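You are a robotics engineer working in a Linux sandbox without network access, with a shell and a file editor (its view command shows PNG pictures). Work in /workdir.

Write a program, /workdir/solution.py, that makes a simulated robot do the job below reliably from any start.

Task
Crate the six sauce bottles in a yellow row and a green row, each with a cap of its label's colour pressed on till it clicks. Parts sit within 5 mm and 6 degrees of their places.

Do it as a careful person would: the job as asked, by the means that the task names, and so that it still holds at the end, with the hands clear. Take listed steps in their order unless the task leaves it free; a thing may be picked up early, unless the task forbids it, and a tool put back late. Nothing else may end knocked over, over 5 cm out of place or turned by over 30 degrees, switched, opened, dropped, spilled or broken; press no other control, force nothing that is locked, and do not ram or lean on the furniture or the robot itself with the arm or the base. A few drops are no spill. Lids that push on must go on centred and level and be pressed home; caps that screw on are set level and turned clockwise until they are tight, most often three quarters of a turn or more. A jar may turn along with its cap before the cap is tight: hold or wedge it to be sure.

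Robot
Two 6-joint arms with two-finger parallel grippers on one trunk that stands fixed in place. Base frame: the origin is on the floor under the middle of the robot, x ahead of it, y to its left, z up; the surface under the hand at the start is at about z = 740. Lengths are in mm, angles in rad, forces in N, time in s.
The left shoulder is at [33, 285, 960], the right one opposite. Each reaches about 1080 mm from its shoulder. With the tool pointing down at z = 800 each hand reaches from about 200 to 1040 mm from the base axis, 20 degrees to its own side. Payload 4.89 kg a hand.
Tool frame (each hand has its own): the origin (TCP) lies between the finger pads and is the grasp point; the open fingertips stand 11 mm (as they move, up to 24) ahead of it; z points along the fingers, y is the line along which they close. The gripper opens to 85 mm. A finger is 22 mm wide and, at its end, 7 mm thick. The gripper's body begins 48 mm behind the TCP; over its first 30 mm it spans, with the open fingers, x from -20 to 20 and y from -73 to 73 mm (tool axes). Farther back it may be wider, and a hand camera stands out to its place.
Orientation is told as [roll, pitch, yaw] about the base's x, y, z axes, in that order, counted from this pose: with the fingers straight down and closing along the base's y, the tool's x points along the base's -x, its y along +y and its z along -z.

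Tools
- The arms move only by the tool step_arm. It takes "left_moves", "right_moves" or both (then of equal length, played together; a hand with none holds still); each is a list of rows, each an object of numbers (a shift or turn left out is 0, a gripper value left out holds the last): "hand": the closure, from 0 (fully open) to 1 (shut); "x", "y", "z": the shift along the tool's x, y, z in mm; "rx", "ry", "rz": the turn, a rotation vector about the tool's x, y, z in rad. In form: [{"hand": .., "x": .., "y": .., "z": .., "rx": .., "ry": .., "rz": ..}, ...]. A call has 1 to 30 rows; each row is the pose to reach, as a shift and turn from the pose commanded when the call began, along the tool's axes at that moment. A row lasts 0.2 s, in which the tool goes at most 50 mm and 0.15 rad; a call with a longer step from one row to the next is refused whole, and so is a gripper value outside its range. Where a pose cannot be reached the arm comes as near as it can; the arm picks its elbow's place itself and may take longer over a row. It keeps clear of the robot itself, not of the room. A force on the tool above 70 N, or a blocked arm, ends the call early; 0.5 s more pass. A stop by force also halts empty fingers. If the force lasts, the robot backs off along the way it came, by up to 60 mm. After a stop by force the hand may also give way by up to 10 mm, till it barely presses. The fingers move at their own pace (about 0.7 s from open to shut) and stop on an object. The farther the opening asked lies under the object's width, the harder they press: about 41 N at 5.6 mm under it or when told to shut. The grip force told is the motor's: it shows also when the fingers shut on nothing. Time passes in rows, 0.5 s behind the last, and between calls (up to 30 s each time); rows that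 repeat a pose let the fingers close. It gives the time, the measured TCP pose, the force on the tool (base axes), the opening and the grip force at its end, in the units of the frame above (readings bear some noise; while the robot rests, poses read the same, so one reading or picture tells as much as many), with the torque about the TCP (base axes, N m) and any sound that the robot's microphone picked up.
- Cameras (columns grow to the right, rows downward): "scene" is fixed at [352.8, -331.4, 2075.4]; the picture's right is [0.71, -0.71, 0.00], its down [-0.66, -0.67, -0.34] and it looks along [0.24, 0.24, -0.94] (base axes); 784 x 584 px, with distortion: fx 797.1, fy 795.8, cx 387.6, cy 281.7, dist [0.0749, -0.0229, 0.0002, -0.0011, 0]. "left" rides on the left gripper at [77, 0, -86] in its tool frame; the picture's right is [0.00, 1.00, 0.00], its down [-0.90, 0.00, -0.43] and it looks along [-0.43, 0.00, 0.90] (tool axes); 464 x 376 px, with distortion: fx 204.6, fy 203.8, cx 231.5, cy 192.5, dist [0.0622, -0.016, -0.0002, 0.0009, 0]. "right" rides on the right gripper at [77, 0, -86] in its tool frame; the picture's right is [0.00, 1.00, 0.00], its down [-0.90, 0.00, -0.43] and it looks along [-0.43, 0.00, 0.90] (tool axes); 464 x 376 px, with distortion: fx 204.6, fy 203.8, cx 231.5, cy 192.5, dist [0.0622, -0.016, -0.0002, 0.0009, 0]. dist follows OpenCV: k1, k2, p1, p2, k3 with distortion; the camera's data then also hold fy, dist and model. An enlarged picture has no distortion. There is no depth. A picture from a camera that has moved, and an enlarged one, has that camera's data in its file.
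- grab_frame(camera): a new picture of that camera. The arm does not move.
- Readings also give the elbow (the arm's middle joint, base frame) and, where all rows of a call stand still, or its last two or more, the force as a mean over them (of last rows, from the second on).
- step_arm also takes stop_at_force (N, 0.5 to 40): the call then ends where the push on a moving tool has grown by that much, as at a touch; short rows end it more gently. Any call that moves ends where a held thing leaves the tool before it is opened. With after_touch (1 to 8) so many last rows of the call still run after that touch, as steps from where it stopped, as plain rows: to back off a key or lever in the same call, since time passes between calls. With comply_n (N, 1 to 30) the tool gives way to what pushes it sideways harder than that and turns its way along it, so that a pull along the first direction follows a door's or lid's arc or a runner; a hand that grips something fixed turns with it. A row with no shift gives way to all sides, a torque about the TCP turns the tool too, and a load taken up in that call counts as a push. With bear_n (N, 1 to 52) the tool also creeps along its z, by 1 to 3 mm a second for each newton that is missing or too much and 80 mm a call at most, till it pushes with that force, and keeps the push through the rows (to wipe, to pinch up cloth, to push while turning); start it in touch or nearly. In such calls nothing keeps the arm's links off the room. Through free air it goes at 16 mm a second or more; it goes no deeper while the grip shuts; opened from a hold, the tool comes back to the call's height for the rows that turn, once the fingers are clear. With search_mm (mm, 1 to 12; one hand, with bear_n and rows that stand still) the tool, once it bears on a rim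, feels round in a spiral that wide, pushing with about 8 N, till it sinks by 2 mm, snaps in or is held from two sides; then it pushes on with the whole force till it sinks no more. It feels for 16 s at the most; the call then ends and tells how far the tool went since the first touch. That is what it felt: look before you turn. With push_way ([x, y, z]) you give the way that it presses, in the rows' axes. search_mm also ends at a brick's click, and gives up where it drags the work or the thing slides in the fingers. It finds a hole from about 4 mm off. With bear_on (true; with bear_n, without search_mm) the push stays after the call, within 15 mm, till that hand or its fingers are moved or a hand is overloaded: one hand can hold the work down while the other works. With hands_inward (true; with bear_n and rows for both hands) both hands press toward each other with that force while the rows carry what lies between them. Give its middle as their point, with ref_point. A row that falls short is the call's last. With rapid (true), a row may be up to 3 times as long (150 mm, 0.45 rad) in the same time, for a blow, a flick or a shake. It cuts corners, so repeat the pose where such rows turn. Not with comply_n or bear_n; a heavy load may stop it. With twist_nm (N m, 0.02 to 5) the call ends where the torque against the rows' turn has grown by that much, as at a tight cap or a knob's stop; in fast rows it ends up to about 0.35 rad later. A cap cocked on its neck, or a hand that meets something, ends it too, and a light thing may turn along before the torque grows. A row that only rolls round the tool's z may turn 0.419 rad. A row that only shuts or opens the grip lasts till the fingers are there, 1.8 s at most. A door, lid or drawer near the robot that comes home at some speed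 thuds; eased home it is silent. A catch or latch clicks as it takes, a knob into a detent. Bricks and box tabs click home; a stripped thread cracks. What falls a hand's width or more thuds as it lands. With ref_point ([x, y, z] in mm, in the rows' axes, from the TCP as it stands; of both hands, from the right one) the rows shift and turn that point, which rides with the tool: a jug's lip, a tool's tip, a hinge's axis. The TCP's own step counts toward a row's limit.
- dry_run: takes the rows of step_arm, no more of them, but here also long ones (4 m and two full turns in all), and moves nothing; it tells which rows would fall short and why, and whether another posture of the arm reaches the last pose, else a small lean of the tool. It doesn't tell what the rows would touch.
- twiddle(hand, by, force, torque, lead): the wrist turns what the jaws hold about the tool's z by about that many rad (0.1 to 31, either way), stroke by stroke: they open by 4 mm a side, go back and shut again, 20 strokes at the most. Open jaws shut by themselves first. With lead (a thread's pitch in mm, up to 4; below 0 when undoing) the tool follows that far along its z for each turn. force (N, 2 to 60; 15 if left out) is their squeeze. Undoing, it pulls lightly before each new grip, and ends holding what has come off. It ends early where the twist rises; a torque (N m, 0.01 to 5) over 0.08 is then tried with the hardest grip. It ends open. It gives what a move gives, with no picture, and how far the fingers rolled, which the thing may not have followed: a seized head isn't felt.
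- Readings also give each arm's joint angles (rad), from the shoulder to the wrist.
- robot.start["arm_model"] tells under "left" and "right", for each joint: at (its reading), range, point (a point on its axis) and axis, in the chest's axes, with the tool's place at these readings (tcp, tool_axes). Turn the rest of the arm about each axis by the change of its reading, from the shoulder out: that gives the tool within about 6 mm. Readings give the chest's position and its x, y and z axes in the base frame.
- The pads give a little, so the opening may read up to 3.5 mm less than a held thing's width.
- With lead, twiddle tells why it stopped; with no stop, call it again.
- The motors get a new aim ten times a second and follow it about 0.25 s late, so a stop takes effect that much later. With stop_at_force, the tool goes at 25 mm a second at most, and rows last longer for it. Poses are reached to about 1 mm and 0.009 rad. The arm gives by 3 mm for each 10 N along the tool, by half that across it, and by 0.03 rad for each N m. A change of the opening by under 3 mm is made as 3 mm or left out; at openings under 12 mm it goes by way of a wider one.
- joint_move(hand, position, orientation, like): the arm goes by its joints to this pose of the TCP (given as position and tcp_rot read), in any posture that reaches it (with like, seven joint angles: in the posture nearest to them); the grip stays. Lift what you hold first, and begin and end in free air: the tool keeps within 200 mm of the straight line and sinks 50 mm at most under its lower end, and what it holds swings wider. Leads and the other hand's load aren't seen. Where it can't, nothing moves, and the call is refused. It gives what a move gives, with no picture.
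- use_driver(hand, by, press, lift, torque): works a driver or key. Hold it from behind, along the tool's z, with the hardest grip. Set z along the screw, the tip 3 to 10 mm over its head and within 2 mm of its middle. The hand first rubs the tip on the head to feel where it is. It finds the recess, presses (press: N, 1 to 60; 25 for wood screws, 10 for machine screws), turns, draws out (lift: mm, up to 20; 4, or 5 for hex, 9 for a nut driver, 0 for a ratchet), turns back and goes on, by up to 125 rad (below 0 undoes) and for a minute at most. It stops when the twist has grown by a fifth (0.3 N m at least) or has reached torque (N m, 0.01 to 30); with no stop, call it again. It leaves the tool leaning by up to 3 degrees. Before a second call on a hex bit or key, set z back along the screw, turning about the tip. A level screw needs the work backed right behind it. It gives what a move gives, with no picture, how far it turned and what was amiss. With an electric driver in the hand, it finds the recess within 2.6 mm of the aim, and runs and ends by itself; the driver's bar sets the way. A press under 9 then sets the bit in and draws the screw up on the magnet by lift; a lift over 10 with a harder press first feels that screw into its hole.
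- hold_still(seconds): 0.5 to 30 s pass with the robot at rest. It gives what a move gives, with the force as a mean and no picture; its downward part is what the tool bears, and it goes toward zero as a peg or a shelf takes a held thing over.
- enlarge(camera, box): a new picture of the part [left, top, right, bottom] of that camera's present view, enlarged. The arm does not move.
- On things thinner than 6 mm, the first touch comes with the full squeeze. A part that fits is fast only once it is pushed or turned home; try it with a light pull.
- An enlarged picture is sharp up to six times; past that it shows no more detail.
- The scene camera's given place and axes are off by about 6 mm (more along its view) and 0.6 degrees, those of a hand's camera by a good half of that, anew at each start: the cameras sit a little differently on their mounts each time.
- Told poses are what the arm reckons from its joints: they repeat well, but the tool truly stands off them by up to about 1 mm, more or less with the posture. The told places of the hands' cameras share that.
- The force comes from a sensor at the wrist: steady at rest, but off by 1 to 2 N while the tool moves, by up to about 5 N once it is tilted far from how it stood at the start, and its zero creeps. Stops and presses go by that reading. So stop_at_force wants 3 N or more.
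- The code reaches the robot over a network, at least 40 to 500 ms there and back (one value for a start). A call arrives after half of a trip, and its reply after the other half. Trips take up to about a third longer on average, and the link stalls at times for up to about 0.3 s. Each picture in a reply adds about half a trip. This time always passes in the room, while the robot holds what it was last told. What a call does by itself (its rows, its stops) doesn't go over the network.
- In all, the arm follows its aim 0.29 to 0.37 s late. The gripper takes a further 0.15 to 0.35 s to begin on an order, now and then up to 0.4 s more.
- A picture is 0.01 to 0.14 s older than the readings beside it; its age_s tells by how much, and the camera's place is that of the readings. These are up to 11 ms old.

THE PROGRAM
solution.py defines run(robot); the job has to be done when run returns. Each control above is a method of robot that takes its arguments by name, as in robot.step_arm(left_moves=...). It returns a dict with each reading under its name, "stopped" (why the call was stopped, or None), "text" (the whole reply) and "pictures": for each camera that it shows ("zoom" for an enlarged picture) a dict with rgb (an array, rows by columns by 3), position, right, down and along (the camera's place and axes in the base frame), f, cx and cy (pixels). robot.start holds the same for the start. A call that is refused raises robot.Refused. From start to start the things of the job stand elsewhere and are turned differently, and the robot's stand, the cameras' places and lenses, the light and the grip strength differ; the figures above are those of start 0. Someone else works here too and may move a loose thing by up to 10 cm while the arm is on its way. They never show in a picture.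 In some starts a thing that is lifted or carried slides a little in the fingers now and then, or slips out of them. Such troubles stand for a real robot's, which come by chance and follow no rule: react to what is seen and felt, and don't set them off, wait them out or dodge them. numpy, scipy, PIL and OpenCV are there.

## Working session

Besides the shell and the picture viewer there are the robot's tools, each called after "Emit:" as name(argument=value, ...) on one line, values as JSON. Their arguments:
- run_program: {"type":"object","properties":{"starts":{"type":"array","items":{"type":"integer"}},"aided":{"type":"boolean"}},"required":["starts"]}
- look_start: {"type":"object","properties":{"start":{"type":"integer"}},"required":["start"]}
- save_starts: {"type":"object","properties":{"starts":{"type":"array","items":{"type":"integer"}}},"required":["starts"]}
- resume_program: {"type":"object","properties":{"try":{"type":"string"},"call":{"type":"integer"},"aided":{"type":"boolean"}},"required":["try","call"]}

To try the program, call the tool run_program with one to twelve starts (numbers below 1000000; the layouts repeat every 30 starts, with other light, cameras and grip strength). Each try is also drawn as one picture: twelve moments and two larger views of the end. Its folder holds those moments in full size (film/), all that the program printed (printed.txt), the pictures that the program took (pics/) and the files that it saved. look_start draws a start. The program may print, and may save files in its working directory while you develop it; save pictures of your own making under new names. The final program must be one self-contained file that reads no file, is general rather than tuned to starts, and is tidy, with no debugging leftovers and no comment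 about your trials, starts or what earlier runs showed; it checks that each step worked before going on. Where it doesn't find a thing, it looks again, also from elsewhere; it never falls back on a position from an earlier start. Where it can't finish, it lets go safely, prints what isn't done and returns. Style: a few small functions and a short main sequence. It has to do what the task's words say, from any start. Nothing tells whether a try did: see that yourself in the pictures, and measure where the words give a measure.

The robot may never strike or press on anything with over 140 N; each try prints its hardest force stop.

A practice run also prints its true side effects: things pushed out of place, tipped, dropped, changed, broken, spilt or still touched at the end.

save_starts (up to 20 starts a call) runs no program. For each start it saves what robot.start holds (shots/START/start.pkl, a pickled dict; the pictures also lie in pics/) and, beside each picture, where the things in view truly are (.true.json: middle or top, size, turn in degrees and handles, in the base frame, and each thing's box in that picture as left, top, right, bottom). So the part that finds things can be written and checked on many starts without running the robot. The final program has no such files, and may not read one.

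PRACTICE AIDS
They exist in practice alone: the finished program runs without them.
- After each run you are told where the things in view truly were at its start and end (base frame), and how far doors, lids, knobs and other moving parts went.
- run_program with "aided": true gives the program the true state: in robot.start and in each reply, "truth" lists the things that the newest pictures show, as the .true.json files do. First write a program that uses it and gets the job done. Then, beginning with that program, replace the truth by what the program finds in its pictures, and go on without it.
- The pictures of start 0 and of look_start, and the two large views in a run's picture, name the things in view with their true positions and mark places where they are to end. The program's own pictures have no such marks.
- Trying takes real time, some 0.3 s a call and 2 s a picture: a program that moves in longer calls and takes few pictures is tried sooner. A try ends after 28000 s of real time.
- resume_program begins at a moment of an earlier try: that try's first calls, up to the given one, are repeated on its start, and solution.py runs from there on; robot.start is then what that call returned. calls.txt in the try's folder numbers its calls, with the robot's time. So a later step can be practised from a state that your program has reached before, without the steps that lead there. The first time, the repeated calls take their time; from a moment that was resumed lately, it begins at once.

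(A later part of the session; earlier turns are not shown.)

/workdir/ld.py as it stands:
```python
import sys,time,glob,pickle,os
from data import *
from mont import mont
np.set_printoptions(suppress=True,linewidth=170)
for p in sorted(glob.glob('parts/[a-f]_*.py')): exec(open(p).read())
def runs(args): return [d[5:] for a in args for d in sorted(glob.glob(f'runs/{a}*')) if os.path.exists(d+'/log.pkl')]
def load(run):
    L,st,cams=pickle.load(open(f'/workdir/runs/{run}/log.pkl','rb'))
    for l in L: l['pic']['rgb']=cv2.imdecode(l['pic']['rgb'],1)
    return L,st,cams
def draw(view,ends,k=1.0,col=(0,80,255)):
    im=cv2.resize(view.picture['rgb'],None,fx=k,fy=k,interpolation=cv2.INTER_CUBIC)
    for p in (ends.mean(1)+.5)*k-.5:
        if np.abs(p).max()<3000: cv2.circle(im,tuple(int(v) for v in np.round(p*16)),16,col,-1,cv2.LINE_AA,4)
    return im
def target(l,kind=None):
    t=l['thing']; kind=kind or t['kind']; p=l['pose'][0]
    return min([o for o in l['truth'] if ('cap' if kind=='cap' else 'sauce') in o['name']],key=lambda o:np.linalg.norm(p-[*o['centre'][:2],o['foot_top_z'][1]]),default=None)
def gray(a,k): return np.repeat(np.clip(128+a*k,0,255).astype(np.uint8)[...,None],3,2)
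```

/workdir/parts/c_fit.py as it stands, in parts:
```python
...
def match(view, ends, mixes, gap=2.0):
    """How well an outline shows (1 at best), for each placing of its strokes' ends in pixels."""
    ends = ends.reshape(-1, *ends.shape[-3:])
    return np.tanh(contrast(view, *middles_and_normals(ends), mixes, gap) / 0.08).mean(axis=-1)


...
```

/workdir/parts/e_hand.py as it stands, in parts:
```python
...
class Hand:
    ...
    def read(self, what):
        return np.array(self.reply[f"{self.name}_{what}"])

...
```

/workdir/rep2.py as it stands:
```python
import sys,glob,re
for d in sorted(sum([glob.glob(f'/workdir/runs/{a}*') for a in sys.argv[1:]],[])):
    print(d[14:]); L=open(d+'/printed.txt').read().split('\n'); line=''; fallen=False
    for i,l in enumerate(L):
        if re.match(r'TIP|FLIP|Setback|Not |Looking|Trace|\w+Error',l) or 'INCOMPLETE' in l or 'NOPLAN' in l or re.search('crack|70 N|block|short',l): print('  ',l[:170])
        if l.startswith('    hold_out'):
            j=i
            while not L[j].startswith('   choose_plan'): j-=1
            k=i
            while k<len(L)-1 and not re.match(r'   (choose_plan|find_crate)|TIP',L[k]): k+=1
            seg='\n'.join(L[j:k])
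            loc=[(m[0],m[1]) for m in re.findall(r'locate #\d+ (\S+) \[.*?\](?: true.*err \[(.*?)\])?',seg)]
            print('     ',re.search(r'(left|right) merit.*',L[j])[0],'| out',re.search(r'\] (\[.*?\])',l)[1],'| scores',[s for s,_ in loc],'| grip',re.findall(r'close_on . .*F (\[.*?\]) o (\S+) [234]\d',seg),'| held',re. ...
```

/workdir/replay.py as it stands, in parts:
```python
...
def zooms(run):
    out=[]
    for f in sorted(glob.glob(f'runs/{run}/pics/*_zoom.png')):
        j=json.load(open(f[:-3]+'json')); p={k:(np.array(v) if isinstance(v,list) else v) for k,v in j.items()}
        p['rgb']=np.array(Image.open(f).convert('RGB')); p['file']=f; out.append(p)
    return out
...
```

```bash
cd /workdir && python rep2.py 032 2>&1 | cut -c1-260; grep -n "FLIP" runs/032_start3/printed.txt runs/032_start14/printed.txt
```

```text
032_start14
      left merit 36 lean 0.00 yaws -0.08 0.62 | out [-1.569 -0.002  0.613] | scores ['0.95', '0.97'] | grip [('[ 0.2 -0.1  0.7]', '35.2'), ('[-5.6 -4.4  1. ]', '34.9')] | held []
   FLIPPED [ 423. -168.]
      right merit 43 lean 0.00 yaws 0.29 0.51 | out [ 1.574 -0.007 -0.616] | scores ['0.96', '0.97'] | grip [('[0.3 0.2 0.2]', '35.5'), ('[-2.2  1.2  1.4]', '35.5')] | held []
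   FLIPPED [471.  81.]
      right merit 41 lean 0.00 yaws 0.61 0.95 | out [ 1.567  0.002 -0.611] | scores ['0.98', '0.93', '0.96', '0.82', '0.91'] | grip [('[0.  0.3 0.2]', '34.6'), ('[-3.3  2.2  1.9]', '35.2')] | held []
      left merit 37 lean 0.00 yaws -0.43 -0.53 | out [-1.574  0.004  0.612] | scores ['0.82', '0.89', '0.99', '0.89', '0.89'] | grip [('[ 0.1 -0.3  0.6]', '34.9'), ('[-5.7 -4.7  0.1]', '35.2')] | held []
032_start3
      left merit 41 lean 0.00 yaws -0.29 -0.58 | out [-1.572  0.005  0.613] | scores ['0.97', '0.94'] | grip [('[-0.1 -0.3  0.5]', '35.3'), ('[-6.5 -0.8  0.8]', '35.3')] | held []
   FLIPPED [ 423. -126.]
      right merit 43 lean 0.00 yaws 0.37 0.35 | out [ 1.576 -0.007 -0.609] | scores ['0.96', '0.98'] | grip [('[-0.5 -0.8  0.4]', '35.3')] | held []
   FLIP failed it has shifted in the fingers
   FLIPPED [ 492.85094411 -252.04289071]
   Setback with a green cap: it is not where it was.
   Setback with a green cap: it is not where it was.
   Setback with a green cap: it is not where it was.
   Setback with a green cap: it is not where it was.
   Setback with a green cap: it is not where it was.
      right merit 40 lean 0.00 yaws 0.68 0.97 | out [ 1.569  0.    -0.609] | scores ['0.97', '0.98', '0.91', '0.89', '0.94'] | grip [('[-0.7 -0.8 -0.1]', '35.3'), ('[ 0.8  0.4 -4.1]', '35.3')] | held []
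      choose_plan NOPLAN
   Setback with a yellow bottle: it is not in the fingers.
      choose_plan NOPLAN
   Not done: a cell of the green row has no cap.
runs/032_start3/printed.txt:48:FLIPPED [ 423. -126.]
runs/032_start3/printed.txt:61:FLIP failed it has shifted in the fingers
runs/032_start3/printed.txt:69:FLIPPED [ 492.85094411 -252.04289071]
runs/032_start14/printed.txt:47:FLIPPED [ 423. -168.]
runs/032_start14/printed.txt:75:FLIPPED [471.  81.]
```

View /workdir/runs/032_start3/film.png

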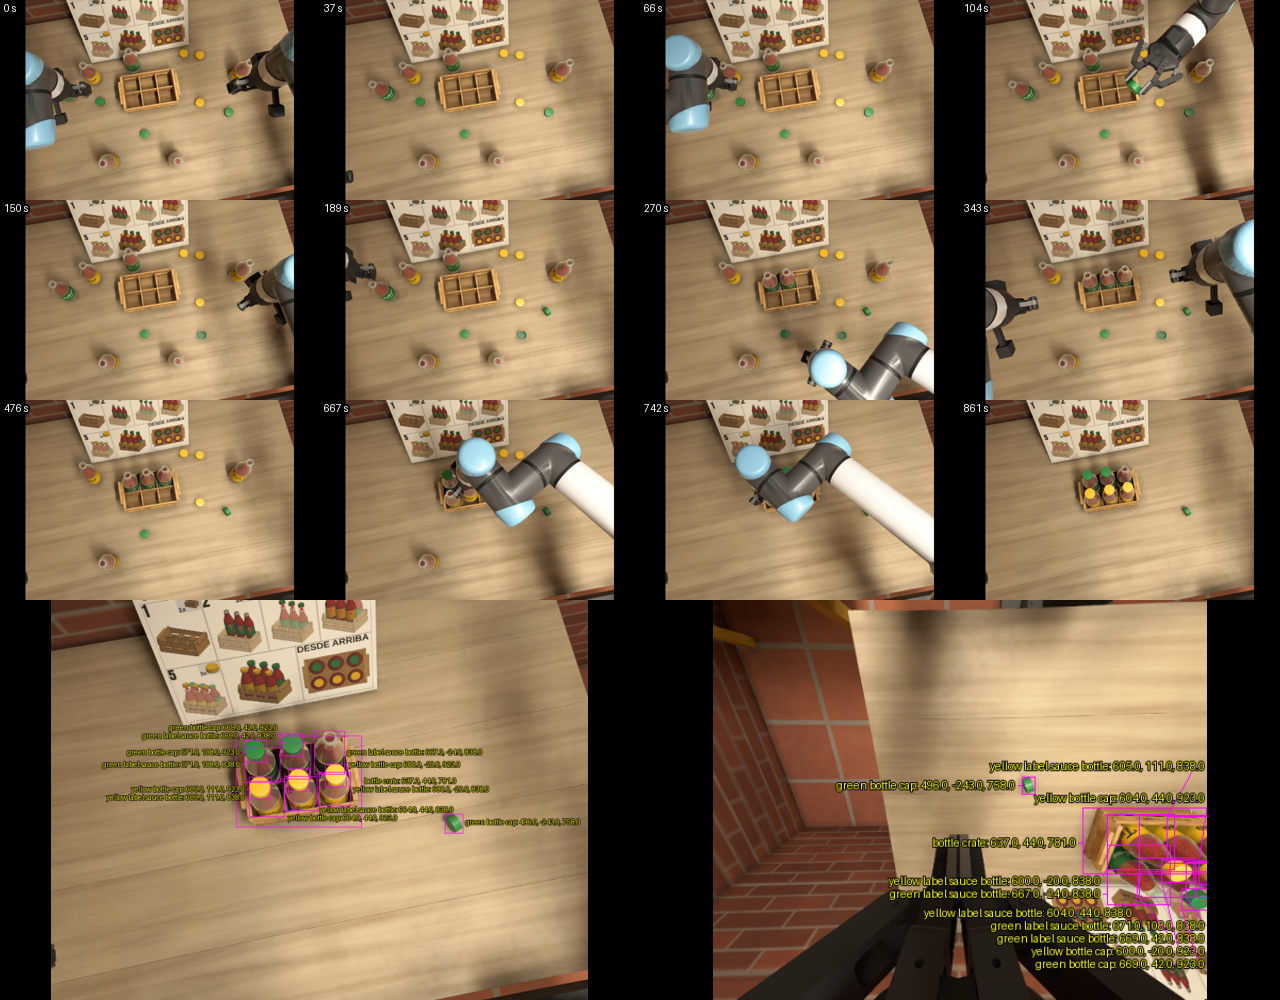

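```bash
cd /workdir && sed -n 25,72p runs/032_start3/printed.txt | cut -c1-230; echo ....; grep -n -B14 "Setback with a yellow bottle" runs/032_start3/printed.txt | cut -c1-250
```

```text
   locate HOLLOW #24 0.25 [637. 247. 740.] true [639.0, 250.0, 748.0] [740.0, 756.0] tilt 0 err [-2. -3.]
    pick l 68.5 [639.  248.1 810.9] [ 0.004  0.002 -0.284] F [ 0.  -0.1  0.8] o 50.4 0.0   
   locate #25 0.94 [639.9 248.5 740. ] true [639.0, 250.0, 748.0] [740.0, 756.0] tilt 0 err [ 0.9 -1.5]
    close_on l 71.5 [639.1 247.9 766.1] [ 0.004  0.003 -0.284] F [ 0.  -0.2  0.3] o 50.4 0.1   
    close_on l 73.7 [639.  247.9 766.1] [ 0.004  0.002 -0.284] F [-0.1 -0.3  0.5] o 35.3 32.9   
    park l 76.4 [ 639.8  248.7 1000.3] [ 0.004  0.003 -0.284] F [ 0.  -0.5 -0.1] o 35.3 32.8   
    park l 79.6 [ 400.1  401.4 1149.3] [-0.002 -0.002 -0.007] F [ 0.1 -0.1  0.6] o 35.3 32.9   
    hold_out l 84.5 [ 521.5    0.4 1200.6] [-1.572  0.005  0.613] F [-2.7 -0.7 -4.3] o 35.3 32.5   
    hand_over r 86.2 [ 398.9 -399.3 1151.3] [-0.002 -0.001 -0.004] F [-0.5 -0.2 -0.6] o 50.4 0.0   
    hand_over r 91.2 [ 577.6  -78.2 1199.8] [-2.377  1.571  2.946] F [-5.9  0.5  0.9] o 50.4 0.0   
    close_on r 94.7 [ 542.3  -28.  1201.5] [-2.953  1.571  2.37 ] F [-5.4  0.5  1. ] o 50.0 0.1   
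    close_on r 96.4 [ 542.1  -28.4 1201.4] [-2.375  1.571  2.95 ] F [-6.5 -0.8  0.8] o 35.3 32.3   
    hand_over l 97.9 [ 520.8    1.  1200.8] [-1.571  0.003  0.614] F [-3.4 -0.6 -4.4] o 50.4 0.1   
    hand_over l 99.3 [ 475.    65.5 1200.3] [-1.573  0.005  0.614] F [-3.  -1.3 -4.1] o 50.4 0.1   
    park l 104.2 [ 400.4  401.3 1151. ] [-0.002 -0.003 -0.002] F [-0.3 -0.5  0.6] o 50.4 0.1   
    park r 109.2 [ 399.7 -398.6 1150.5] [ 0.     0.002 -0.002] F [-0.2 -0.7 -0.3] o 35.3 32.5   
    move_over r 112.7 [ 421.1 -126.4  999.7] [0.    0.002 0.683] F [ 0.1 -0.8  0.1] o 35.3 33.1   
    free_hand r 115.2 [ 423.3 -126.   793.2] [0.    0.002 0.683] F [-0.3 -0.8  0.5] o 35.3 32.5   
    set_down r 117.4 [ 423.  -126.1  766.1] [0.    0.002 0.683] F [-0.6 -0.6  0.2] o 35.3 33.2  stopped in row 4 (right hand): the force on the tool changed by as much as was asked; the commanded pose now lies on the row's line, a
    let_go r 118.9 [ 422.9 -126.1  766.1] [0.    0.002 0.683] F [-0.8 -0.7 -0.2] o 50.4 0.0   
    let_go r 120.1 [ 422.7 -126.2  816.7] [0.    0.002 0.683] F [-0.2 -0.7 -0.5] o 50.4 0.0   
    free_hand r 121.2 [ 422.8 -126.1  816.6] [0.    0.002 0.683] F [-0.3 -0.6 -0.3] o 50.4 0.2   
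    free_hand r 123.4 [ 423.1 -126.4 1000.4] [0.    0.002 0.683] F [-0.8 -0.8 -0.4] o 50.4 0.1   
FLIPPED [ 423. -126.]
   choose_plan PLAN green cap [ 491. -254.] -> [ 645. -204.  740.] right merit 43 lean 0.00 yaws 0.37 0.35
    pick r 126.3 [ 490.9 -254.4  998.8] [0.003 0.002 0.37 ] F [-0.7 -0.8 -0.6] o 50.4 0.1   
    pick r 127.4 [ 490.5 -254.2  999. ] [0.002 0.002 0.37 ] F [-0.4 -0.5 -0.4] o 50.4 0.0   
   locate #26 0.96 [ 492.9 -252.1  740. ] true [492.0, -253.0, 748.0] [740.0, 756.0] tilt 0 err [0.9 0.9]
   locate HOLLOW #26 0.29 [ 491.  -252.7  740. ] true [492.0, -253.0, 748.0] [740.0, 756.0] tilt 0 err [-1.   0.3]
    pick r 129.9 [ 493.3 -252.7  811.3] [0.003 0.002 0.37 ] F [-0.2 -1.   0.2] o 50.4 0.1   
   locate #27 0.98 [ 492.9 -252.   740. ] true [492.0, -253.0, 748.0] [740.0, 756.0] tilt 0 err [0.9 1. ]
    close_on r 133.0 [ 493.7 -252.   766.1] [0.002 0.    0.37 ] F [-0.5 -0.7  0.6] o 50.4 0.1   
    close_on r 135.1 [ 493.6 -252.   766.1] [0.002 0.002 0.37 ] F [-0.5 -0.8  0.4] o 35.3 32.1   
    park r 137.9 [ 492.1 -252.   999.9] [0.003 0.002 0.37 ] F [ 0.2 -0.5 -0.7] o 35.3 32.0   
    park r 140.4 [ 398.8 -399.6 1149.2] [-0.002  0.002 -0.004] F [-0.5 -0.9 -0.3] o 35.3 31.7   
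    hold_out r 145.3 [ 520.8    0.  1201.7] [ 1.576 -0.007 -0.609] F [-5.5  1.1  0. ] o 35.3 24.7   
FLIP failed it has shifted in the fingers
    move_over r 150.3 [ 492.3 -251.7  999.8] [0.005 0.005 0.37 ] F [-0.3 -0.6 -0.6] o 35.3 24.6   
    free_hand r 152.8 [ 493.6 -251.8  793.7] [0.005 0.003 0.368] F [-0.3 -0.9  0.1] o 35.3 24.6   
    set_down r 155.3 [ 493.9 -252.1  760.9] [0.005 0.003 0.368] F [ 0.1 -0.6  0. ] o 35.6 23.7  stopped in row 4 (right hand): the force on the tool changed by as much as was asked; the commanded pose now lies on the row's line, a
    let_go r 156.8 [ 493.9 -252.1  761.1] [0.005 0.003 0.368] F [-0.2 -0.4  0. ] o 50.4 0.0   
    let_go r 158.0 [ 493.9 -252.1  811.2] [0.005 0.003 0.368] F [-0.1 -0.3 -0.9] o 50.4 0.2   
    free_hand r 159.2 [ 493.9 -252.   810.9] [0.005 0.003 0.368] F [ 0.  -0.4 -0.6] o 50.4 0.1   
    free_hand r 161.5 [ 493.8 -251.9 1000.4] [0.005 0.003 0.368] F [ 0.  -0.4 -0.4] o 50.4 0.0   
FLIPPED [ 492.85094411 -252.04289071]
    park r 164.1 [ 399.3 -399.5 1149.7] [-0.001  0.    -0.002] F [-0.4 -0.6 -0.2] o 50.4 0.0   
   find_crate 0.76 [636.    42.     1.52] [([637.0, 44.0, 781.0], -92.0)]
   fit_crate 0.43 [636.37  42.44  -1.6 ] [([637.0, 44.0, 781.0], -92.0)]
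....
292-    press_cap l 563.7 [ 668.8   40.8 1005.1] [-0.002 -0.007 -0.812] F [ 0.1 -0.8 -0.4] o 0.0 26.6   
293-   locate #158 0.94 [668.6  41.4 916.5] true [669.0, 42.0, 923.0] [915.0, 932.0] tilt 0 err [-0.4 -0.6]
294-   choose_plan NOPLAN
295-   choose_plan PLAN yellow bottle [739. 256.] -> [606.5 111.2 748. ] left merit 43 lean 0.00 yaws -0.24 -0.51
296-    pick l 567.3 [ 739.6  256.7 1000.4] [-0.003  0.002 -0.245] F [-0.1 -1.7  0.2] o 0.0 26.7   
297-    pick l 569.1 [ 739.5  256.6 1000.6] [-0.003  0.001 -0.237] F [-0.2 -1.4  0. ] o 50.4 0.0   
298-   locate #159 0.80 [740.2 255.2 740. ] true [740.0, 257.0, 830.0] [740.0, 920.0] tilt 0 err [ 0.2 -1.8]
299-    pick l 570.7 [740.  254.7 967.2] [-0.003  0.001 -0.237] F [ 0.3 -0.9  0.2] o 50.4 0.0   
300-   locate #160 0.81 [740.6 255.3 740. ] true [740.0, 257.0, 830.0] [740.0, 920.0] tilt 0 err [ 0.6 -1.7]
301-    close_on l 573.7 [740.5 255.5 921.6] [-0.003  0.001 -0.237] F [ 0.6 -0.7  0.3] o 50.4 0.1   
302-    close_on l 575.4 [740.5 255.6 921.9] [-0.005  0.001 -0.237] F [ 0.4 -0.2  0.6] o 26.6 33.1   
303-    carry l 576.6 [741.  255.7 951.3] [-0.003  0.001 -0.237] F [-0.1 -0.8 -5. ] o 26.6 33.0   
304-    carry l 578.1 [ 741.2  255.7 1036. ] [-0.003  0.    -0.237] F [ 0.2 -0.3 -0.8] o 0.0 17.4  stopped in row 4 (left hand): the held thing left the tool; the commanded pose is now the measured one 
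305-    carry l 579.8 [ 740.6  255.7 1138.5] [-0.003  0.001 -0.237] F [ 0.1 -0.9 -0.1] o 0.0 17.7   
306:Setback with a yellow bottle: it is not in the fingers.
```

```bash
cd /workdir && python - <<'EOF'
import glob,re
# finger force just after grip and in later checks, for caps and bottles
import numpy as np
rows=[]
for d in sorted(glob.glob('runs/0[23]*')):
    try: L=open(d+'/printed.txt').read().split('\n')
    except: continue
    base=None
    for l in L:
        m=re.match(r'    (\w+) ([lr]) (\S+) .* o (\S+) (\S+) ',l)
        if not m: continue
        f,h,t,o,F=m[1],m[2],float(m[3]),float(m[4]),float(m[5])
        if f in('pick','close_on') and F>10 and o>10: base=(h,o,F); continue
        if base and h==base[0] and f in('carry','move_over','hold_out','lower_cap','park') and o>10 and F>5:
            rows.append((F/base[2],d[5:],t,f,base[1],o,base[2],F))
        if f in ('let_go','free_hand'): base=None
rows.sort()
print(len(rows))
for r in rows[:25]: print('%.2f'%r[0],*r[1:])
EOF
```

```text
430
0.77 032_start3 150.3 move_over 35.3 35.3 32.1 24.6
0.77 032_start3 145.3 hold_out 35.3 35.3 32.1 24.7
0.97 031_start6 238.4 hold_out 56.1 56.1 28.9 27.9
0.97 031_start6 494.9 park 56.1 56.1 29.5 28.6
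0.97 032_start3 622.9 move_over 26.6 26.6 33.1 32.1
0.97 032_start14 431.1 carry 35.5 35.5 29.9 29.0
0.97 032_start14 436.0 move_over 35.5 35.5 29.9 29.0
0.97 032_start14 315.9 carry 35.5 35.5 30.4 29.5
0.97 032_start14 327.0 lower_cap 35.5 35.2 30.4 29.5
0.97 031_start29 353.4 park 55.6 55.6 31.4 30.5
0.97 032_start14 590.7 lower_cap 35.5 35.2 29.4 28.6
0.97 022_start101 133.3 carry 26.7 26.7 30.0 29.2
0.97 032_start14 547.4 move_over 26.9 26.9 30.4 29.6
0.97 031_start29 350.2 park 55.6 55.6 31.4 30.6
0.98 031_start6 387.4 park 56.1 56.1 28.8 28.1
0.98 032_start14 139.2 hold_out 35.5 35.5 29.6 28.9
0.98 022_start124 87.9 carry 26.4 26.4 38.2 37.3
0.98 032_start14 621.8 carry 35.2 35.2 29.8 29.1
0.98 022_start101 173.0 carry 35.3 35.3 30.2 29.5
0.98 031_start29 451.9 park 55.9 55.9 30.8 30.1
0.98 031_start29 516.1 carry 26.7 26.7 31.1 30.4
0.98 032_start3 618.3 carry 26.6 26.6 33.1 32.4
0.98 022_start124 666.5 carry 35.5 35.5 38.1 37.3
0.98 031_start6 117.9 park 56.5 56.5 28.8 28.2
0.98 031_start6 383.0 park 56.1 56.1 28.8 28.2
```

```bash
cd /workdir && grep -H "^Setback\|^Not \|^Looking" runs/0{11,12,13,17,18,19,20,21,22,23,30}_*/printed.txt | sed 's#runs/##; s#/printed.txt##' | awk '{print}' | cut -c1-130 | uniq -c | head -90
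```

```text
      1 011_start15:Setback with a green bottle: it is not in the fingers.
      1 011_start15:Not finished: it is not in the fingers.
      3 011_start15:Not done: a cell of the green row has no bottle.
      3 011_start15:Not done: a cell of the yellow row has no bottle.
      1 011_start7:Setback with a green cap: it has moved.
      1 011_start9:Setback with a green bottle: it is not in the fingers.
      1 012_start17:Not done: a cell of the yellow row has no cap.
      1 012_start22:Setback with a green cap: it has moved.
      1 012_start23:Setback with a green cap: it is not in the fingers.
      1 012_start26:Setback with a green cap: it has moved.
      1 012_start26:Setback with a yellow cap: the left hand did not get where it was sent.
     10 012_start26:Setback with a yellow cap: it does not go over the mouth.
      1 012_start26:Not done: a cell of the yellow row has no cap.
      1 013_start0:Setback with a green cap: test drop.
     14 013_start0:Setback with a green cap: it found no way there; nothing moved.
      1 013_start0:Setback with a yellow cap: test drop.
      5 013_start0:Setback with a yellow cap: it found no way there; nothing moved.
     15 013_start0:Setback with a green cap: it found no way there; nothing moved.
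      5 013_start0:Setback with a yellow cap: it found no way there; nothing moved.
      3 013_start0:Not done: a cell of the green row has no cap.
      1 013_start0:Not done: a cell of the yellow row has no cap.
      2 013_start1:Setback with a green cap: test drop.
      5 013_start1:Setback with a green cap: it has moved.
      1 013_start1:Setback with a yellow bottle: it is not in the fingers.
      2 013_start1:Setback with a yellow cap: test drop.
      9 013_start1:Setback with a yellow cap: it is not where it was.
      5 013_start1:Setback with a green cap: it has moved.
     10 013_start1:Setback with a yellow cap: it is not where it was.
      1 013_start1:Not done: a cell of the green row has no cap.
      2 013_start1:Not done: a cell of the yellow row has no cap.
      2 013_start2:Setback with a green cap: test drop.
      9 013_start2:Setback with a green cap: it found no way there; nothing moved.
      2 013_start2:Setback with a yellow cap: test drop.
      4 013_start2:Setback with a yellow cap: it found no way there; nothing moved.
     10 013_start2:Setback with a green cap: it found no way there; nothing moved.
      5 013_start2:Setback with a yellow cap: it found no way there; nothing moved.
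      2 013_start2:Not done: a cell of the green row has no cap.
      1 013_start2:Not done: a cell of the yellow row has no cap.
      2 013_start29:Setback with a green cap: test drop.
      9 013_start29:Setback with a green cap: it found no way there; nothing moved.
      1 013_start29:Setback with a yellow cap: test drop.
      9 013_start29:Setback with a yellow cap: it found no way there; nothing moved.
     10 013_start29:Setback with a green cap: it found no way there; nothing moved.
     10 013_start29:Setback with a yellow cap: it found no way there; nothing moved.
      2 013_start29:Not done: a cell of the green row has no cap.
      2 013_start29:Not done: a cell of the yellow row has no cap.
      1 013_start3:Setback with a green bottle: it is not in the fingers.
      1 013_start3:Setback with a green cap: test drop.
     14 013_start3:Setback with a green cap: it is not where it was.
      1 013_start3:Setback with a yellow cap: it does not go over the mouth.
      1 013_start3:Setback with a yellow cap: test drop.
     13 013_start3:Setback with a yellow cap: it is not where it was.
     10 013_start3:Setback with a green cap: it is not where it was.
     15 013_start3:Setback with a yellow cap: it is not where it was.
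      2 013_start3:Not done: a cell of the green row has no cap.
      3 013_start3:Not done: a cell of the yellow row has no cap.
      1 013_start4:Setback with a green cap: test drop.
     14 013_start4:Setback with a green cap: it found no way there; nothing moved.
      1 013_start4:Setback with a yellow bottle: it is not in the fingers.
      1 013_start4:Setback with a yellow cap: test drop.
      9 013_start4:Setback with a yellow cap: it found no way there; nothing moved.
     14 013_start4:Setback with a green cap: it found no way there; nothing moved.
      1 013_start4:Setback with a green cap: it is not where it was.
     10 013_start4:Setback with a yellow cap: it found no way there; nothing moved.
      3 013_start4:Not done: a cell of the green row has no cap.
      2 013_start4:Not done: a cell of the yellow row has no cap.
      1 017_start0:Setback with a green cap: test drop.
      1 017_start0:Setback with a green cap: it does not go over the mouth.
      1 017_start0:Setback with a yellow cap: test drop.
      1 017_start0:Setback with a yellow cap: it has moved.
      1 017_start0:Not done: a cell of the green row has no cap.
      1 017_start1:Setback with a green bottle: it is not in the fingers.
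      1 017_start1:Setback with a green cap: test drop.
      1 017_start1:Setback with a yellow bottle: it is not in the fingers.
      2 017_start1:Setback with a yellow bottle: it is not where it was.
      1 017_start1:Setback with a yellow cap: test drop.
      1 017_start1:Setback with a yellow cap: it is not where it was.
      1 017_start1:Not done: a cell of the yellow row has no bottle.
      1 017_start2:Setback with a green cap: test drop.
      1 017_start2:Setback with a yellow cap: test drop.
      1 017_start26:Setback with a green cap: test drop.
      1 017_start26:Setback with a yellow cap: test drop.
      1 017_start29:Setback with a green cap: test drop.
      1 017_start29:Setback with a green cap: it has moved.
      1 017_start29:Setback with a yellow cap: test drop.
      1 017_start4:Setback with a green cap: test drop.
      1 017_start4:Setback with a yellow cap: test drop.
      1 018_start101:Setback with a yellow cap: it is not in the fingers.
      1 018_start108:Setback with a yellow bottle: it is not in the fingers.
      1 018_start109:Setback with a green cap: it has the other colour.
```

```bash
cd /workdir && cat replay.py; ls runs/032_start3; ls runs/032_start3/pics | head -5; ls runs/032_start3/pics | wc -l; grep -n "find_supplies\|PLAN green cap\|locate #.*" runs/032_start3/printed.txt | sed -n 1,60p | cut -c1-260
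```

```text
exec(open('ld.py').read())
import json,types,truth
from PIL import Image
def zooms(run):
    out=[]
    for f in sorted(glob.glob(f'runs/{run}/pics/*_zoom.png')):
        j=json.load(open(f[:-3]+'json')); p={k:(np.array(v) if isinstance(v,list) else v) for k,v in j.items()}
        p['rgb']=np.array(Image.open(f).convert('RGB')); p['file']=f; out.append(p)
    return out
def explored(run):
    Z=zooms(run); err=[np.zeros(6),np.zeros(6)]; sc=Scene()
    views=[View(p,err[(i//2)%2]) for i,p in enumerate(Z[:16])]
    sc.crate=find_crate(views)[1]; poses=[]
    for h in (0,1):
        s,v=calibrate([View(p,err[h]) for p in Z[16+4*h:20+4*h]],sc.crate); err[h][:]=v[3:]; poses.append(v[:3])
    sc.crate=np.mean(poses,0); s,sc.leaflet=find_leaflet(views,sc.crate)
    back = 1 if turn(sc.crate[2])[0, 1] > 0 else -1
    for colour, side in (("green", back), ("yellow", -back)):
        cells = [Cell(colour, (CELL_PITCH * u, CELL_PITCH * side / 2)) for u in (-1, 0, 1)]
        sc.cells += sorted(cells, key=lambda cell: -sc.place(cell, BOTTLE)[0])
    sc.loose=find_supplies(views,sc)
    return Z,err,sc
def show(things): return [(t.colour and t.colour[0]+t.kind.name[0],*t.xy.round().tolist()) for t in things]
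calls.txt
film
film.png
pics
printed.txt
solution.py
000_left.json
000_left.png
000_right.json
000_right.png
000_scene.json
452
19:   find_supplies (Counter(), [('yb', 631.0, -320.0), ('gb', 759.0, 90.0), ('gb', 691.0, 364.0), ('yb', 739.0, 256.0), ('gb', 353.0, -2.0), ('yb', 395.0, 236.0), ('gc', 473.0, 94.0), ('yc', 773.0, -130.0), ('gc', 637.0, 250.0), ('gc', 491.0, -254.0), ('yc', 
20:   choose_plan PLAN green cap [637. 250.] -> [519. 267. 740.] left merit 41 lean 0.00 yaws -0.29 -0.58
24:   locate #24 0.97 [638.8 248.2 740. ] true [639.0, 250.0, 748.0] [740.0, 756.0] tilt 0 err [-0.2 -1.8]
27:   locate #25 0.94 [639.9 248.5 740. ] true [639.0, 250.0, 748.0] [740.0, 756.0] tilt 0 err [ 0.9 -1.5]
49:   choose_plan PLAN green cap [ 491. -254.] -> [ 645. -204.  740.] right merit 43 lean 0.00 yaws 0.37 0.35
52:   locate #26 0.96 [ 492.9 -252.1  740. ] true [492.0, -253.0, 748.0] [740.0, 756.0] tilt 0 err [0.9 0.9]
55:   locate #27 0.98 [ 492.9 -252.   740. ] true [492.0, -253.0, 748.0] [740.0, 756.0] tilt 0 err [0.9 1. ]
78:   find_supplies (Counter(), [('yb', 631.0, -320.0), ('gb', 759.0, 90.0), ('gb', 691.0, 366.0), ('yb', 739.0, 256.0), ('gb', 353.0, -2.0), ('yb', 395.0, 236.0), ('yc', 773.0, -130.0), ('gc', 473.0, 94.0), ('gc', 423.0, -126.0), ('yc', 553.0, -148.0), ('yc',
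83:   locate #44 0.83 [692.8 366.1 740. ] true [692.0, 368.0, 830.0] [740.0, 920.0] tilt 0 err [ 0.8 -1.9]
85:   locate #45 0.83 [693.2 366.  740. ] true [692.0, 368.0, 830.0] [740.0, 920.0] tilt 0 err [ 1.2 -2. ]
98:   locate #48 0.95 [671.  107.1 748. ] true [671.0, 108.0, 838.0] [748.0, 928.0] tilt 0 err [ 0.  -0.9]
103:   locate #49 0.80 [760.7  89.2 740. ] true [761.0, 91.0, 830.0] [740.0, 920.0] tilt 0 err [-0.3 -1.8]
105:   locate #50 0.81 [761.   89.1 740. ] true [761.0, 91.0, 830.0] [740.0, 920.0] tilt 0 err [ 0.  -1.9]
118:   locate #53 0.92 [669.2  40.8 748. ] true [669.0, 42.0, 838.0] [748.0, 928.0] tilt 0 err [ 0.2 -1.2]
124:   locate #54 0.90 [353.7  -0.7 740. ] true [353.0, -1.0, 830.0] [740.0, 920.0] tilt 0 err [0.7 0.3]
126:   locate #55 0.89 [353.5  -0.9 740. ] true [353.0, -1.0, 830.0] [740.0, 920.0] tilt 0 err [0.5 0.1]
139:   locate #58 0.97 [667.6 -22.9 748. ] true [667.0, -24.0, 838.0] [748.0, 928.0] tilt 0 err [0.6 1.1]
141:   choose_plan PLAN green cap [ 497. -250.] -> [672.5 109.  916.5] right merit 42 lean 0.00 yaws 0.37 0.97
144:   locate #59 0.33 [ 500.1 -243.5  740. ] true [496.0, -243.0, 758.0] [738.0, 777.0] tilt 90 err [ 4.1 -0.5]
146:   locate #60 0.36 [ 500.3 -245.7  740. ] true [496.0, -243.0, 758.0] [738.0, 777.0] tilt 90 err [ 4.3 -2.7]
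157:   find_supplies (Counter(), [('yb', 631.0, -320.0), ('yb', 739.0, 256.0), ('yb', 395.0, 236.0), ('gc', 471.0, 94.0), ('yc', 773.0, -130.0), ('yc', 553.0, -148.0), ('gc', 423.0, -126.0), ('yc', 753.0, -196.0), ('gc', 497.0, -250.0)])
158:   choose_plan PLAN green cap [ 497. -250.] -> [672.5 109.  916.5] right merit 42 lean 0.00 yaws 0.37 0.97
162:   locate #77 0.34 [ 501.1 -248.   740. ] true [496.0, -243.0, 758.0] [738.0, 777.0] tilt 90 err [ 5.1 -5. ]
164:   locate #78 0.39 [ 500.2 -245.5  740. ] true [496.0, -243.0, 758.0] [738.0, 777.0] tilt 90 err [ 4.2 -2.5]
176:   find_supplies (Counter(), [('yb', 737.0, 256.0), ('yb', 631.0, -320.0), ('yb', 393.0, 236.0), ('gc', 471.0, 94.0), ('yc', 553.0, -150.0), ('gc', 423.0, -126.0), ('yc', 751.0, -196.0), ('yc', 777.0, -130.0), ('gc', 499.0, -250.0)])
177:   choose_plan PLAN green cap [ 499. -250.] -> [672.5 109.  916.5] right merit 42 lean 0.00 yaws 0.37 0.97
181:   locate #95 0.34 [ 500.  -244.1  740. ] true [496.0, -243.0, 758.0] [738.0, 777.0] tilt 90 err [ 4.  -1.1]
183:   locate #96 0.36 [ 500.7 -248.   740. ] true [496.0, -243.0, 758.0] [738.0, 777.0] tilt 90 err [ 4.7 -5. ]
195:   find_supplies (Counter(), [('yb', 739.0, 256.0), ('yb', 395.0, 236.0), ('yb', 631.0, -320.0), ('gc', 471.0, 94.0), ('yc', 773.0, -132.0), ('yc', 753.0, -196.0), ('yc', 553.0, -150.0), ('gc', 423.0, -126.0), ('gc', 497.0, -252.0)])
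196:   choose_plan PLAN green cap [ 497. -252.] -> [672.5 109.  916.5] right merit 42 lean 0.00 yaws 0.37 0.97
200:   locate #113 0.33 [ 501.4 -246.6  740. ] true [496.0, -243.0, 758.0] [738.0, 777.0] tilt 90 err [ 5.4 -3.6]
202:   locate #114 0.42 [ 501.2 -247.3  740. ] true [496.0, -243.0, 758.0] [738.0, 777.0] tilt 90 err [ 5.2 -4.3]
214:   find_supplies (Counter(), [('yb', 631.0, -320.0), ('yb', 737.0, 254.0), ('yb', 395.0, 236.0), ('yc', 553.0, -150.0), ('gc', 473.0, 94.0), ('yc', 777.0, -132.0), ('gc', 423.0, -128.0), ('yc', 753.0, -198.0), ('gc', 497.0, -248.0)])
215:   choose_plan PLAN green cap [ 497. -248.] -> [672.5 109.  916.5] right merit 42 lean 0.00 yaws 0.37 0.97
219:   locate #131 0.35 [ 500.3 -245.3  740. ] true [496.0, -243.0, 758.0] [738.0, 777.0] tilt 90 err [ 4.3 -2.3]
221:   locate #132 0.37 [ 500.2 -245.7  740. ] true [496.0, -243.0, 758.0] [738.0, 777.0] tilt 90 err [ 4.2 -2.7]
232:   find_supplies (Counter(), [('yb', 631.0, -320.0), ('yb', 739.0, 256.0), ('yb', 395.0, 236.0), ('yc', 773.0, -130.0), ('gc', 473.0, 94.0), ('gc', 423.0, -126.0), ('yc', 553.0, -148.0), ('yc', 753.0, -194.0), ('gc', 499.0, -250.0)])
233:   choose_plan PLAN green cap [ 423. -126.] -> [672.5 109.  916.5] right merit 40 lean 0.00 yaws 0.68 0.97
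237:   locate #149 0.97 [ 424.3 -124.7  740. ] true [424.0, -125.0, 748.0] [740.0, 757.0] tilt 180 err [0.3 0.3]
240:   locate #150 0.98 [ 424.6 -124.7  740. ] true [424.0, -125.0, 748.0] [740.0, 757.0] tilt 180 err [0.6 0.3]
257:   locate #151 0.91 [670.6 106.8 748. ] true [671.0, 108.0, 838.0] [748.0, 928.0] tilt 0 err [-0.4 -1.2]
262:   locate #152 0.89 [670.5 106.4 916.5] true [671.0, 108.0, 925.0] [916.0, 933.0] tilt 0 err [-0.5 -1.6]
268:   locate #153 0.94 [670.6 107.5 916.5] true [671.0, 108.0, 923.0] [915.0, 932.0] tilt 0 err [-0.4 -0.5]
269:   choose_plan PLAN green cap [473.  94.] -> [670.2  43.  916.5] left merit 40 lean 0.00 yaws -0.67 -0.82
272:   locate #154 0.95 [472.8  93.9 740. ] true [473.0, 96.0, 748.0] [740.0, 756.0] tilt 0 err [-0.2 -2.1]
275:   locate #155 0.96 [473.7  93.7 740. ] true [473.0, 96.0, 748.0] [740.0, 756.0] tilt 0 err [ 0.7 -2.3]
282:   locate #156 0.94 [669.1  40.8 748. ] true [669.0, 42.0, 838.0] [748.0, 928.0] tilt 0 err [ 0.1 -1.2]
287:   locate #157 0.91 [668.6  41.3 916.5] true [668.0, 43.0, 925.0] [916.0, 933.0] tilt 0 err [ 0.6 -1.7]
293:   locate #158 0.94 [668.6  41.4 916.5] true [669.0, 42.0, 923.0] [915.0, 932.0] tilt 0 err [-0.4 -0.6]
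298:   locate #159 0.80 [740.2 255.2 740. ] true [740.0, 257.0, 830.0] [740.0, 920.0] tilt 0 err [ 0.2 -1.8]
300:   locate #160 0.81 [740.6 255.3 740. ] true [740.0, 257.0, 830.0] [740.0, 920.0] tilt 0 err [ 0.6 -1.7]
315:   find_supplies (Counter(), [('yb', 631.0, -320.0), ('yb', 739.0, 254.0), ('yb', 395.0, 236.0), ('yc', 773.0, -130.0), ('yc', 553.0, -148.0), ('yc', 753.0, -196.0), ('gc', 497.0, -250.0)])
320:   locate #177 0.77 [740.5 254.  740. ] true [740.0, 256.0, 830.0] [740.0, 920.0] tilt 0 err [ 0.5 -2. ]
322:   locate #178 0.80 [740.5 254.  740. ] true [740.0, 256.0, 830.0] [740.0, 920.0] tilt 0 err [ 0.5 -2. ]
335:   locate #181 0.98 [604.9 109.3 748. ] true [605.0, 111.0, 838.0] [748.0, 928.0] tilt 0 err [-0.1 -1.7]
341:   locate #182 0.96 [ 633.  -319.3  740. ] true [632.0, -320.0, 830.0] [740.0, 920.0] tilt 0 err [1.  0.7]
343:   locate #183 0.96 [ 632.9 -319.2  740. ] true [632.0, -320.0, 830.0] [740.0, 920.0] tilt 0 err [0.9 0.8]
356:   locate #186 0.93 [604.7  44.5 748. ] true [604.0, 44.0, 838.0] [748.0, 928.0] tilt 0 err [0.7 0.5]
362:   locate #187 0.80 [395.8 236.4 740. ] true [395.0, 238.0, 830.0] [740.0, 920.0] tilt 0 err [ 0.8 -1.6]
364:   locate #188 0.85 [395.8 236.2 740. ] true [395.0, 238.0, 830.0] [740.0, 920.0] tilt 0 err [ 0.8 -1.8]
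```

```bash
cd /workdir && grep -H "^Setback\|^Not \|^Looking" runs/0{18,20,21,23,30}_*/printed.txt | sed 's#runs/##; s#/printed.txt##' | cut -c1-130 | uniq -c; cat ld.py; cat mont.py; cat parts/y_drop.py
```

```text
      1 018_start101:Setback with a yellow cap: it is not in the fingers.
      1 018_start108:Setback with a yellow bottle: it is not in the fingers.
      1 018_start109:Setback with a green cap: it has the other colour.
      1 018_start109:Setback with a green cap: it has moved.
      1 018_start110:Setback with a yellow cap: it has moved.
      1 018_start110:Not done: a cell of the yellow row has no cap.
      1 018_start111:Setback with a yellow cap: it has moved.
      1 020_start113:Setback with a yellow cap: it has moved.
      1 020_start114:Setback with a green cap: it has moved.
      1 020_start116:Setback with a green cap: the right hand did not get where it was sent.
      1 020_start116:Setback with a yellow cap: it has moved.
      1 020_start120:Setback with a green bottle: it is not in the fingers.
      1 020_start121:Setback with a yellow cap: it has moved.
      1 021_start124:Setback with a yellow cap: it is not in the fingers.
      2 021_start128:Setback with a green bottle: it is not in the fingers.
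      1 021_start128:Setback with a yellow bottle: it is not in the fingers.
      1 023_start141:Setback with a yellow cap: it has moved.
      1 023_start142:Setback with a green cap: it has moved.
      1 023_start142:Setback with a yellow cap: it is not on the bottle.
      3 023_start142:Setback with a yellow cap: it is not where it was.
      1 023_start142:Not done: a cell of the yellow row has no cap.
      1 023_start144:Setback with a yellow bottle: it is not in the fingers.
      1 023_start147:Setback with a yellow cap: it has moved.
      1 030_start149:Setback with a yellow bottle: it is not in the fingers.
      5 030_start149:Setback with a yellow bottle: it is not where it was.
      1 030_start149:Not done: a cell of the yellow row has no bottle.
      1 030_start150:Setback with a yellow cap: it has moved.
      1 030_start152:Setback with a green cap: it has moved.
      1 030_start154:Setback with a green cap: it has moved.
      1 030_start154:Setback with a green cap: it has shifted in the fingers.
      1 030_start158:Setback with a yellow bottle: it is not in the fingers.
      1 030_start159:Setback with a green cap: it has moved.
import sys,time,glob,pickle,os
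from data import *
from mont import mont
np.set_printoptions(suppress=True,linewidth=170)
for p in sorted(glob.glob('parts/[a-f]_*.py')): exec(open(p).read())
def runs(args): return [d[5:] for a in args for d in sorted(glob.glob(f'runs/{a}*')) if os.path.exists(d+'/log.pkl')]
def load(run):
    L,st,cams=pickle.load(open(f'/workdir/runs/{run}/log.pkl','rb'))
    for l in L: l['pic']['rgb']=cv2.imdecode(l['pic']['rgb'],1)
    return L,st,cams
def draw(view,ends,k=1.0,col=(0,80,255)):
    im=cv2.resize(view.picture['rgb'],None,fx=k,fy=k,interpolation=cv2.INTER_CUBIC)
    for p in (ends.mean(1)+.5)*k-.5:
        if np.abs(p).max()<3000: cv2.circle(im,tuple(int(v) for v in np.round(p*16)),16,col,-1,cv2.LINE_AA,4)
    return im
def target(l,kind=None):
    t=l['thing']; kind=kind or t['kind']; p=l['pose'][0]
    return min([o for o in l['truth'] if ('cap' if kind=='cap' else 'sauce') in o['name']],key=lambda o:np.linalg.norm(p-[*o['centre'][:2],o['foot_top_z'][1]]),default=None)
def gray(a,k): return np.repeat(np.clip(128+a*k,0,255).astype(np.uint8)[...,None],3,2)
import sys
from PIL import Image
def mont(files,out,cols=3,scale=1):
    ims=[Image.open(f).convert('RGB') if isinstance(f,str) else Image.fromarray(f) for f in files]
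    if scale!=1: ims=[i.resize((int(i.width*scale),int(i.height*scale)),Image.LANCZOS) for i in ims]
    w=max(i.width for i in ims);h=max(i.height for i in ims)
    m=Image.new('RGB',(w*cols,h*(-(-len(ims)//cols))))
    for k,i in enumerate(ims): m.paste(i,((k%cols)*w,(k//cols)*h))
    m.save(out)
if __name__=='__main__': mont(sys.argv[4:],sys.argv[1],int(sys.argv[2]),float(sys.argv[3]))


# ======== development: let go of caps on the way, to practise the recovery
_carry = carry
DROPS = [0, 0]
RNG = np.random.default_rng()
def carry(plan, place, yaw):
    hand = plan.hand
    if plan.thing.kind is CAP and place[2] > 800:
        DROPS[0] += 1
        if DROPS[0] in (2, 6) and hand.pose()[0][2] < 900:
            DROPS[1] += 1
            hand.rise_to(CAP.carry)
            rows = hand.path(np.r_[place[:2], CAP.carry], orientation(yaw, plan.lean))
            k = int(RNG.integers(0, max(1, len(rows) - 4)))
            for r in rows[k:]: r['hand'] = 0.45
            hand.step(rows)
            print('DROP at row', k, 'of', len(rows))
            raise Setback('test drop')
    _carry(plan, place, yaw)
```

```bash
cd /workdir && cat > t_edge.py <<'EOF'
exec(open('replay.py').read())
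Z=zooms('032_start3')
ims=[Image.fromarray(Z[i]['rgb']).resize((400,400)) for i in (59,60,149,154)]
W=Image.new('RGB',(1600,400))
for k,im in enumerate(ims): W.paste(im,(400*k,0))
W.save('v/edge1.png'); print([Z[i]['rgb'].shape for i in (59,60,149,154,0)])
EOF
python t_edge.py
```

```text
[(380, 464, 3), (380, 464, 3), (380, 464, 3), (380, 464, 3), (380, 464, 3)]
```

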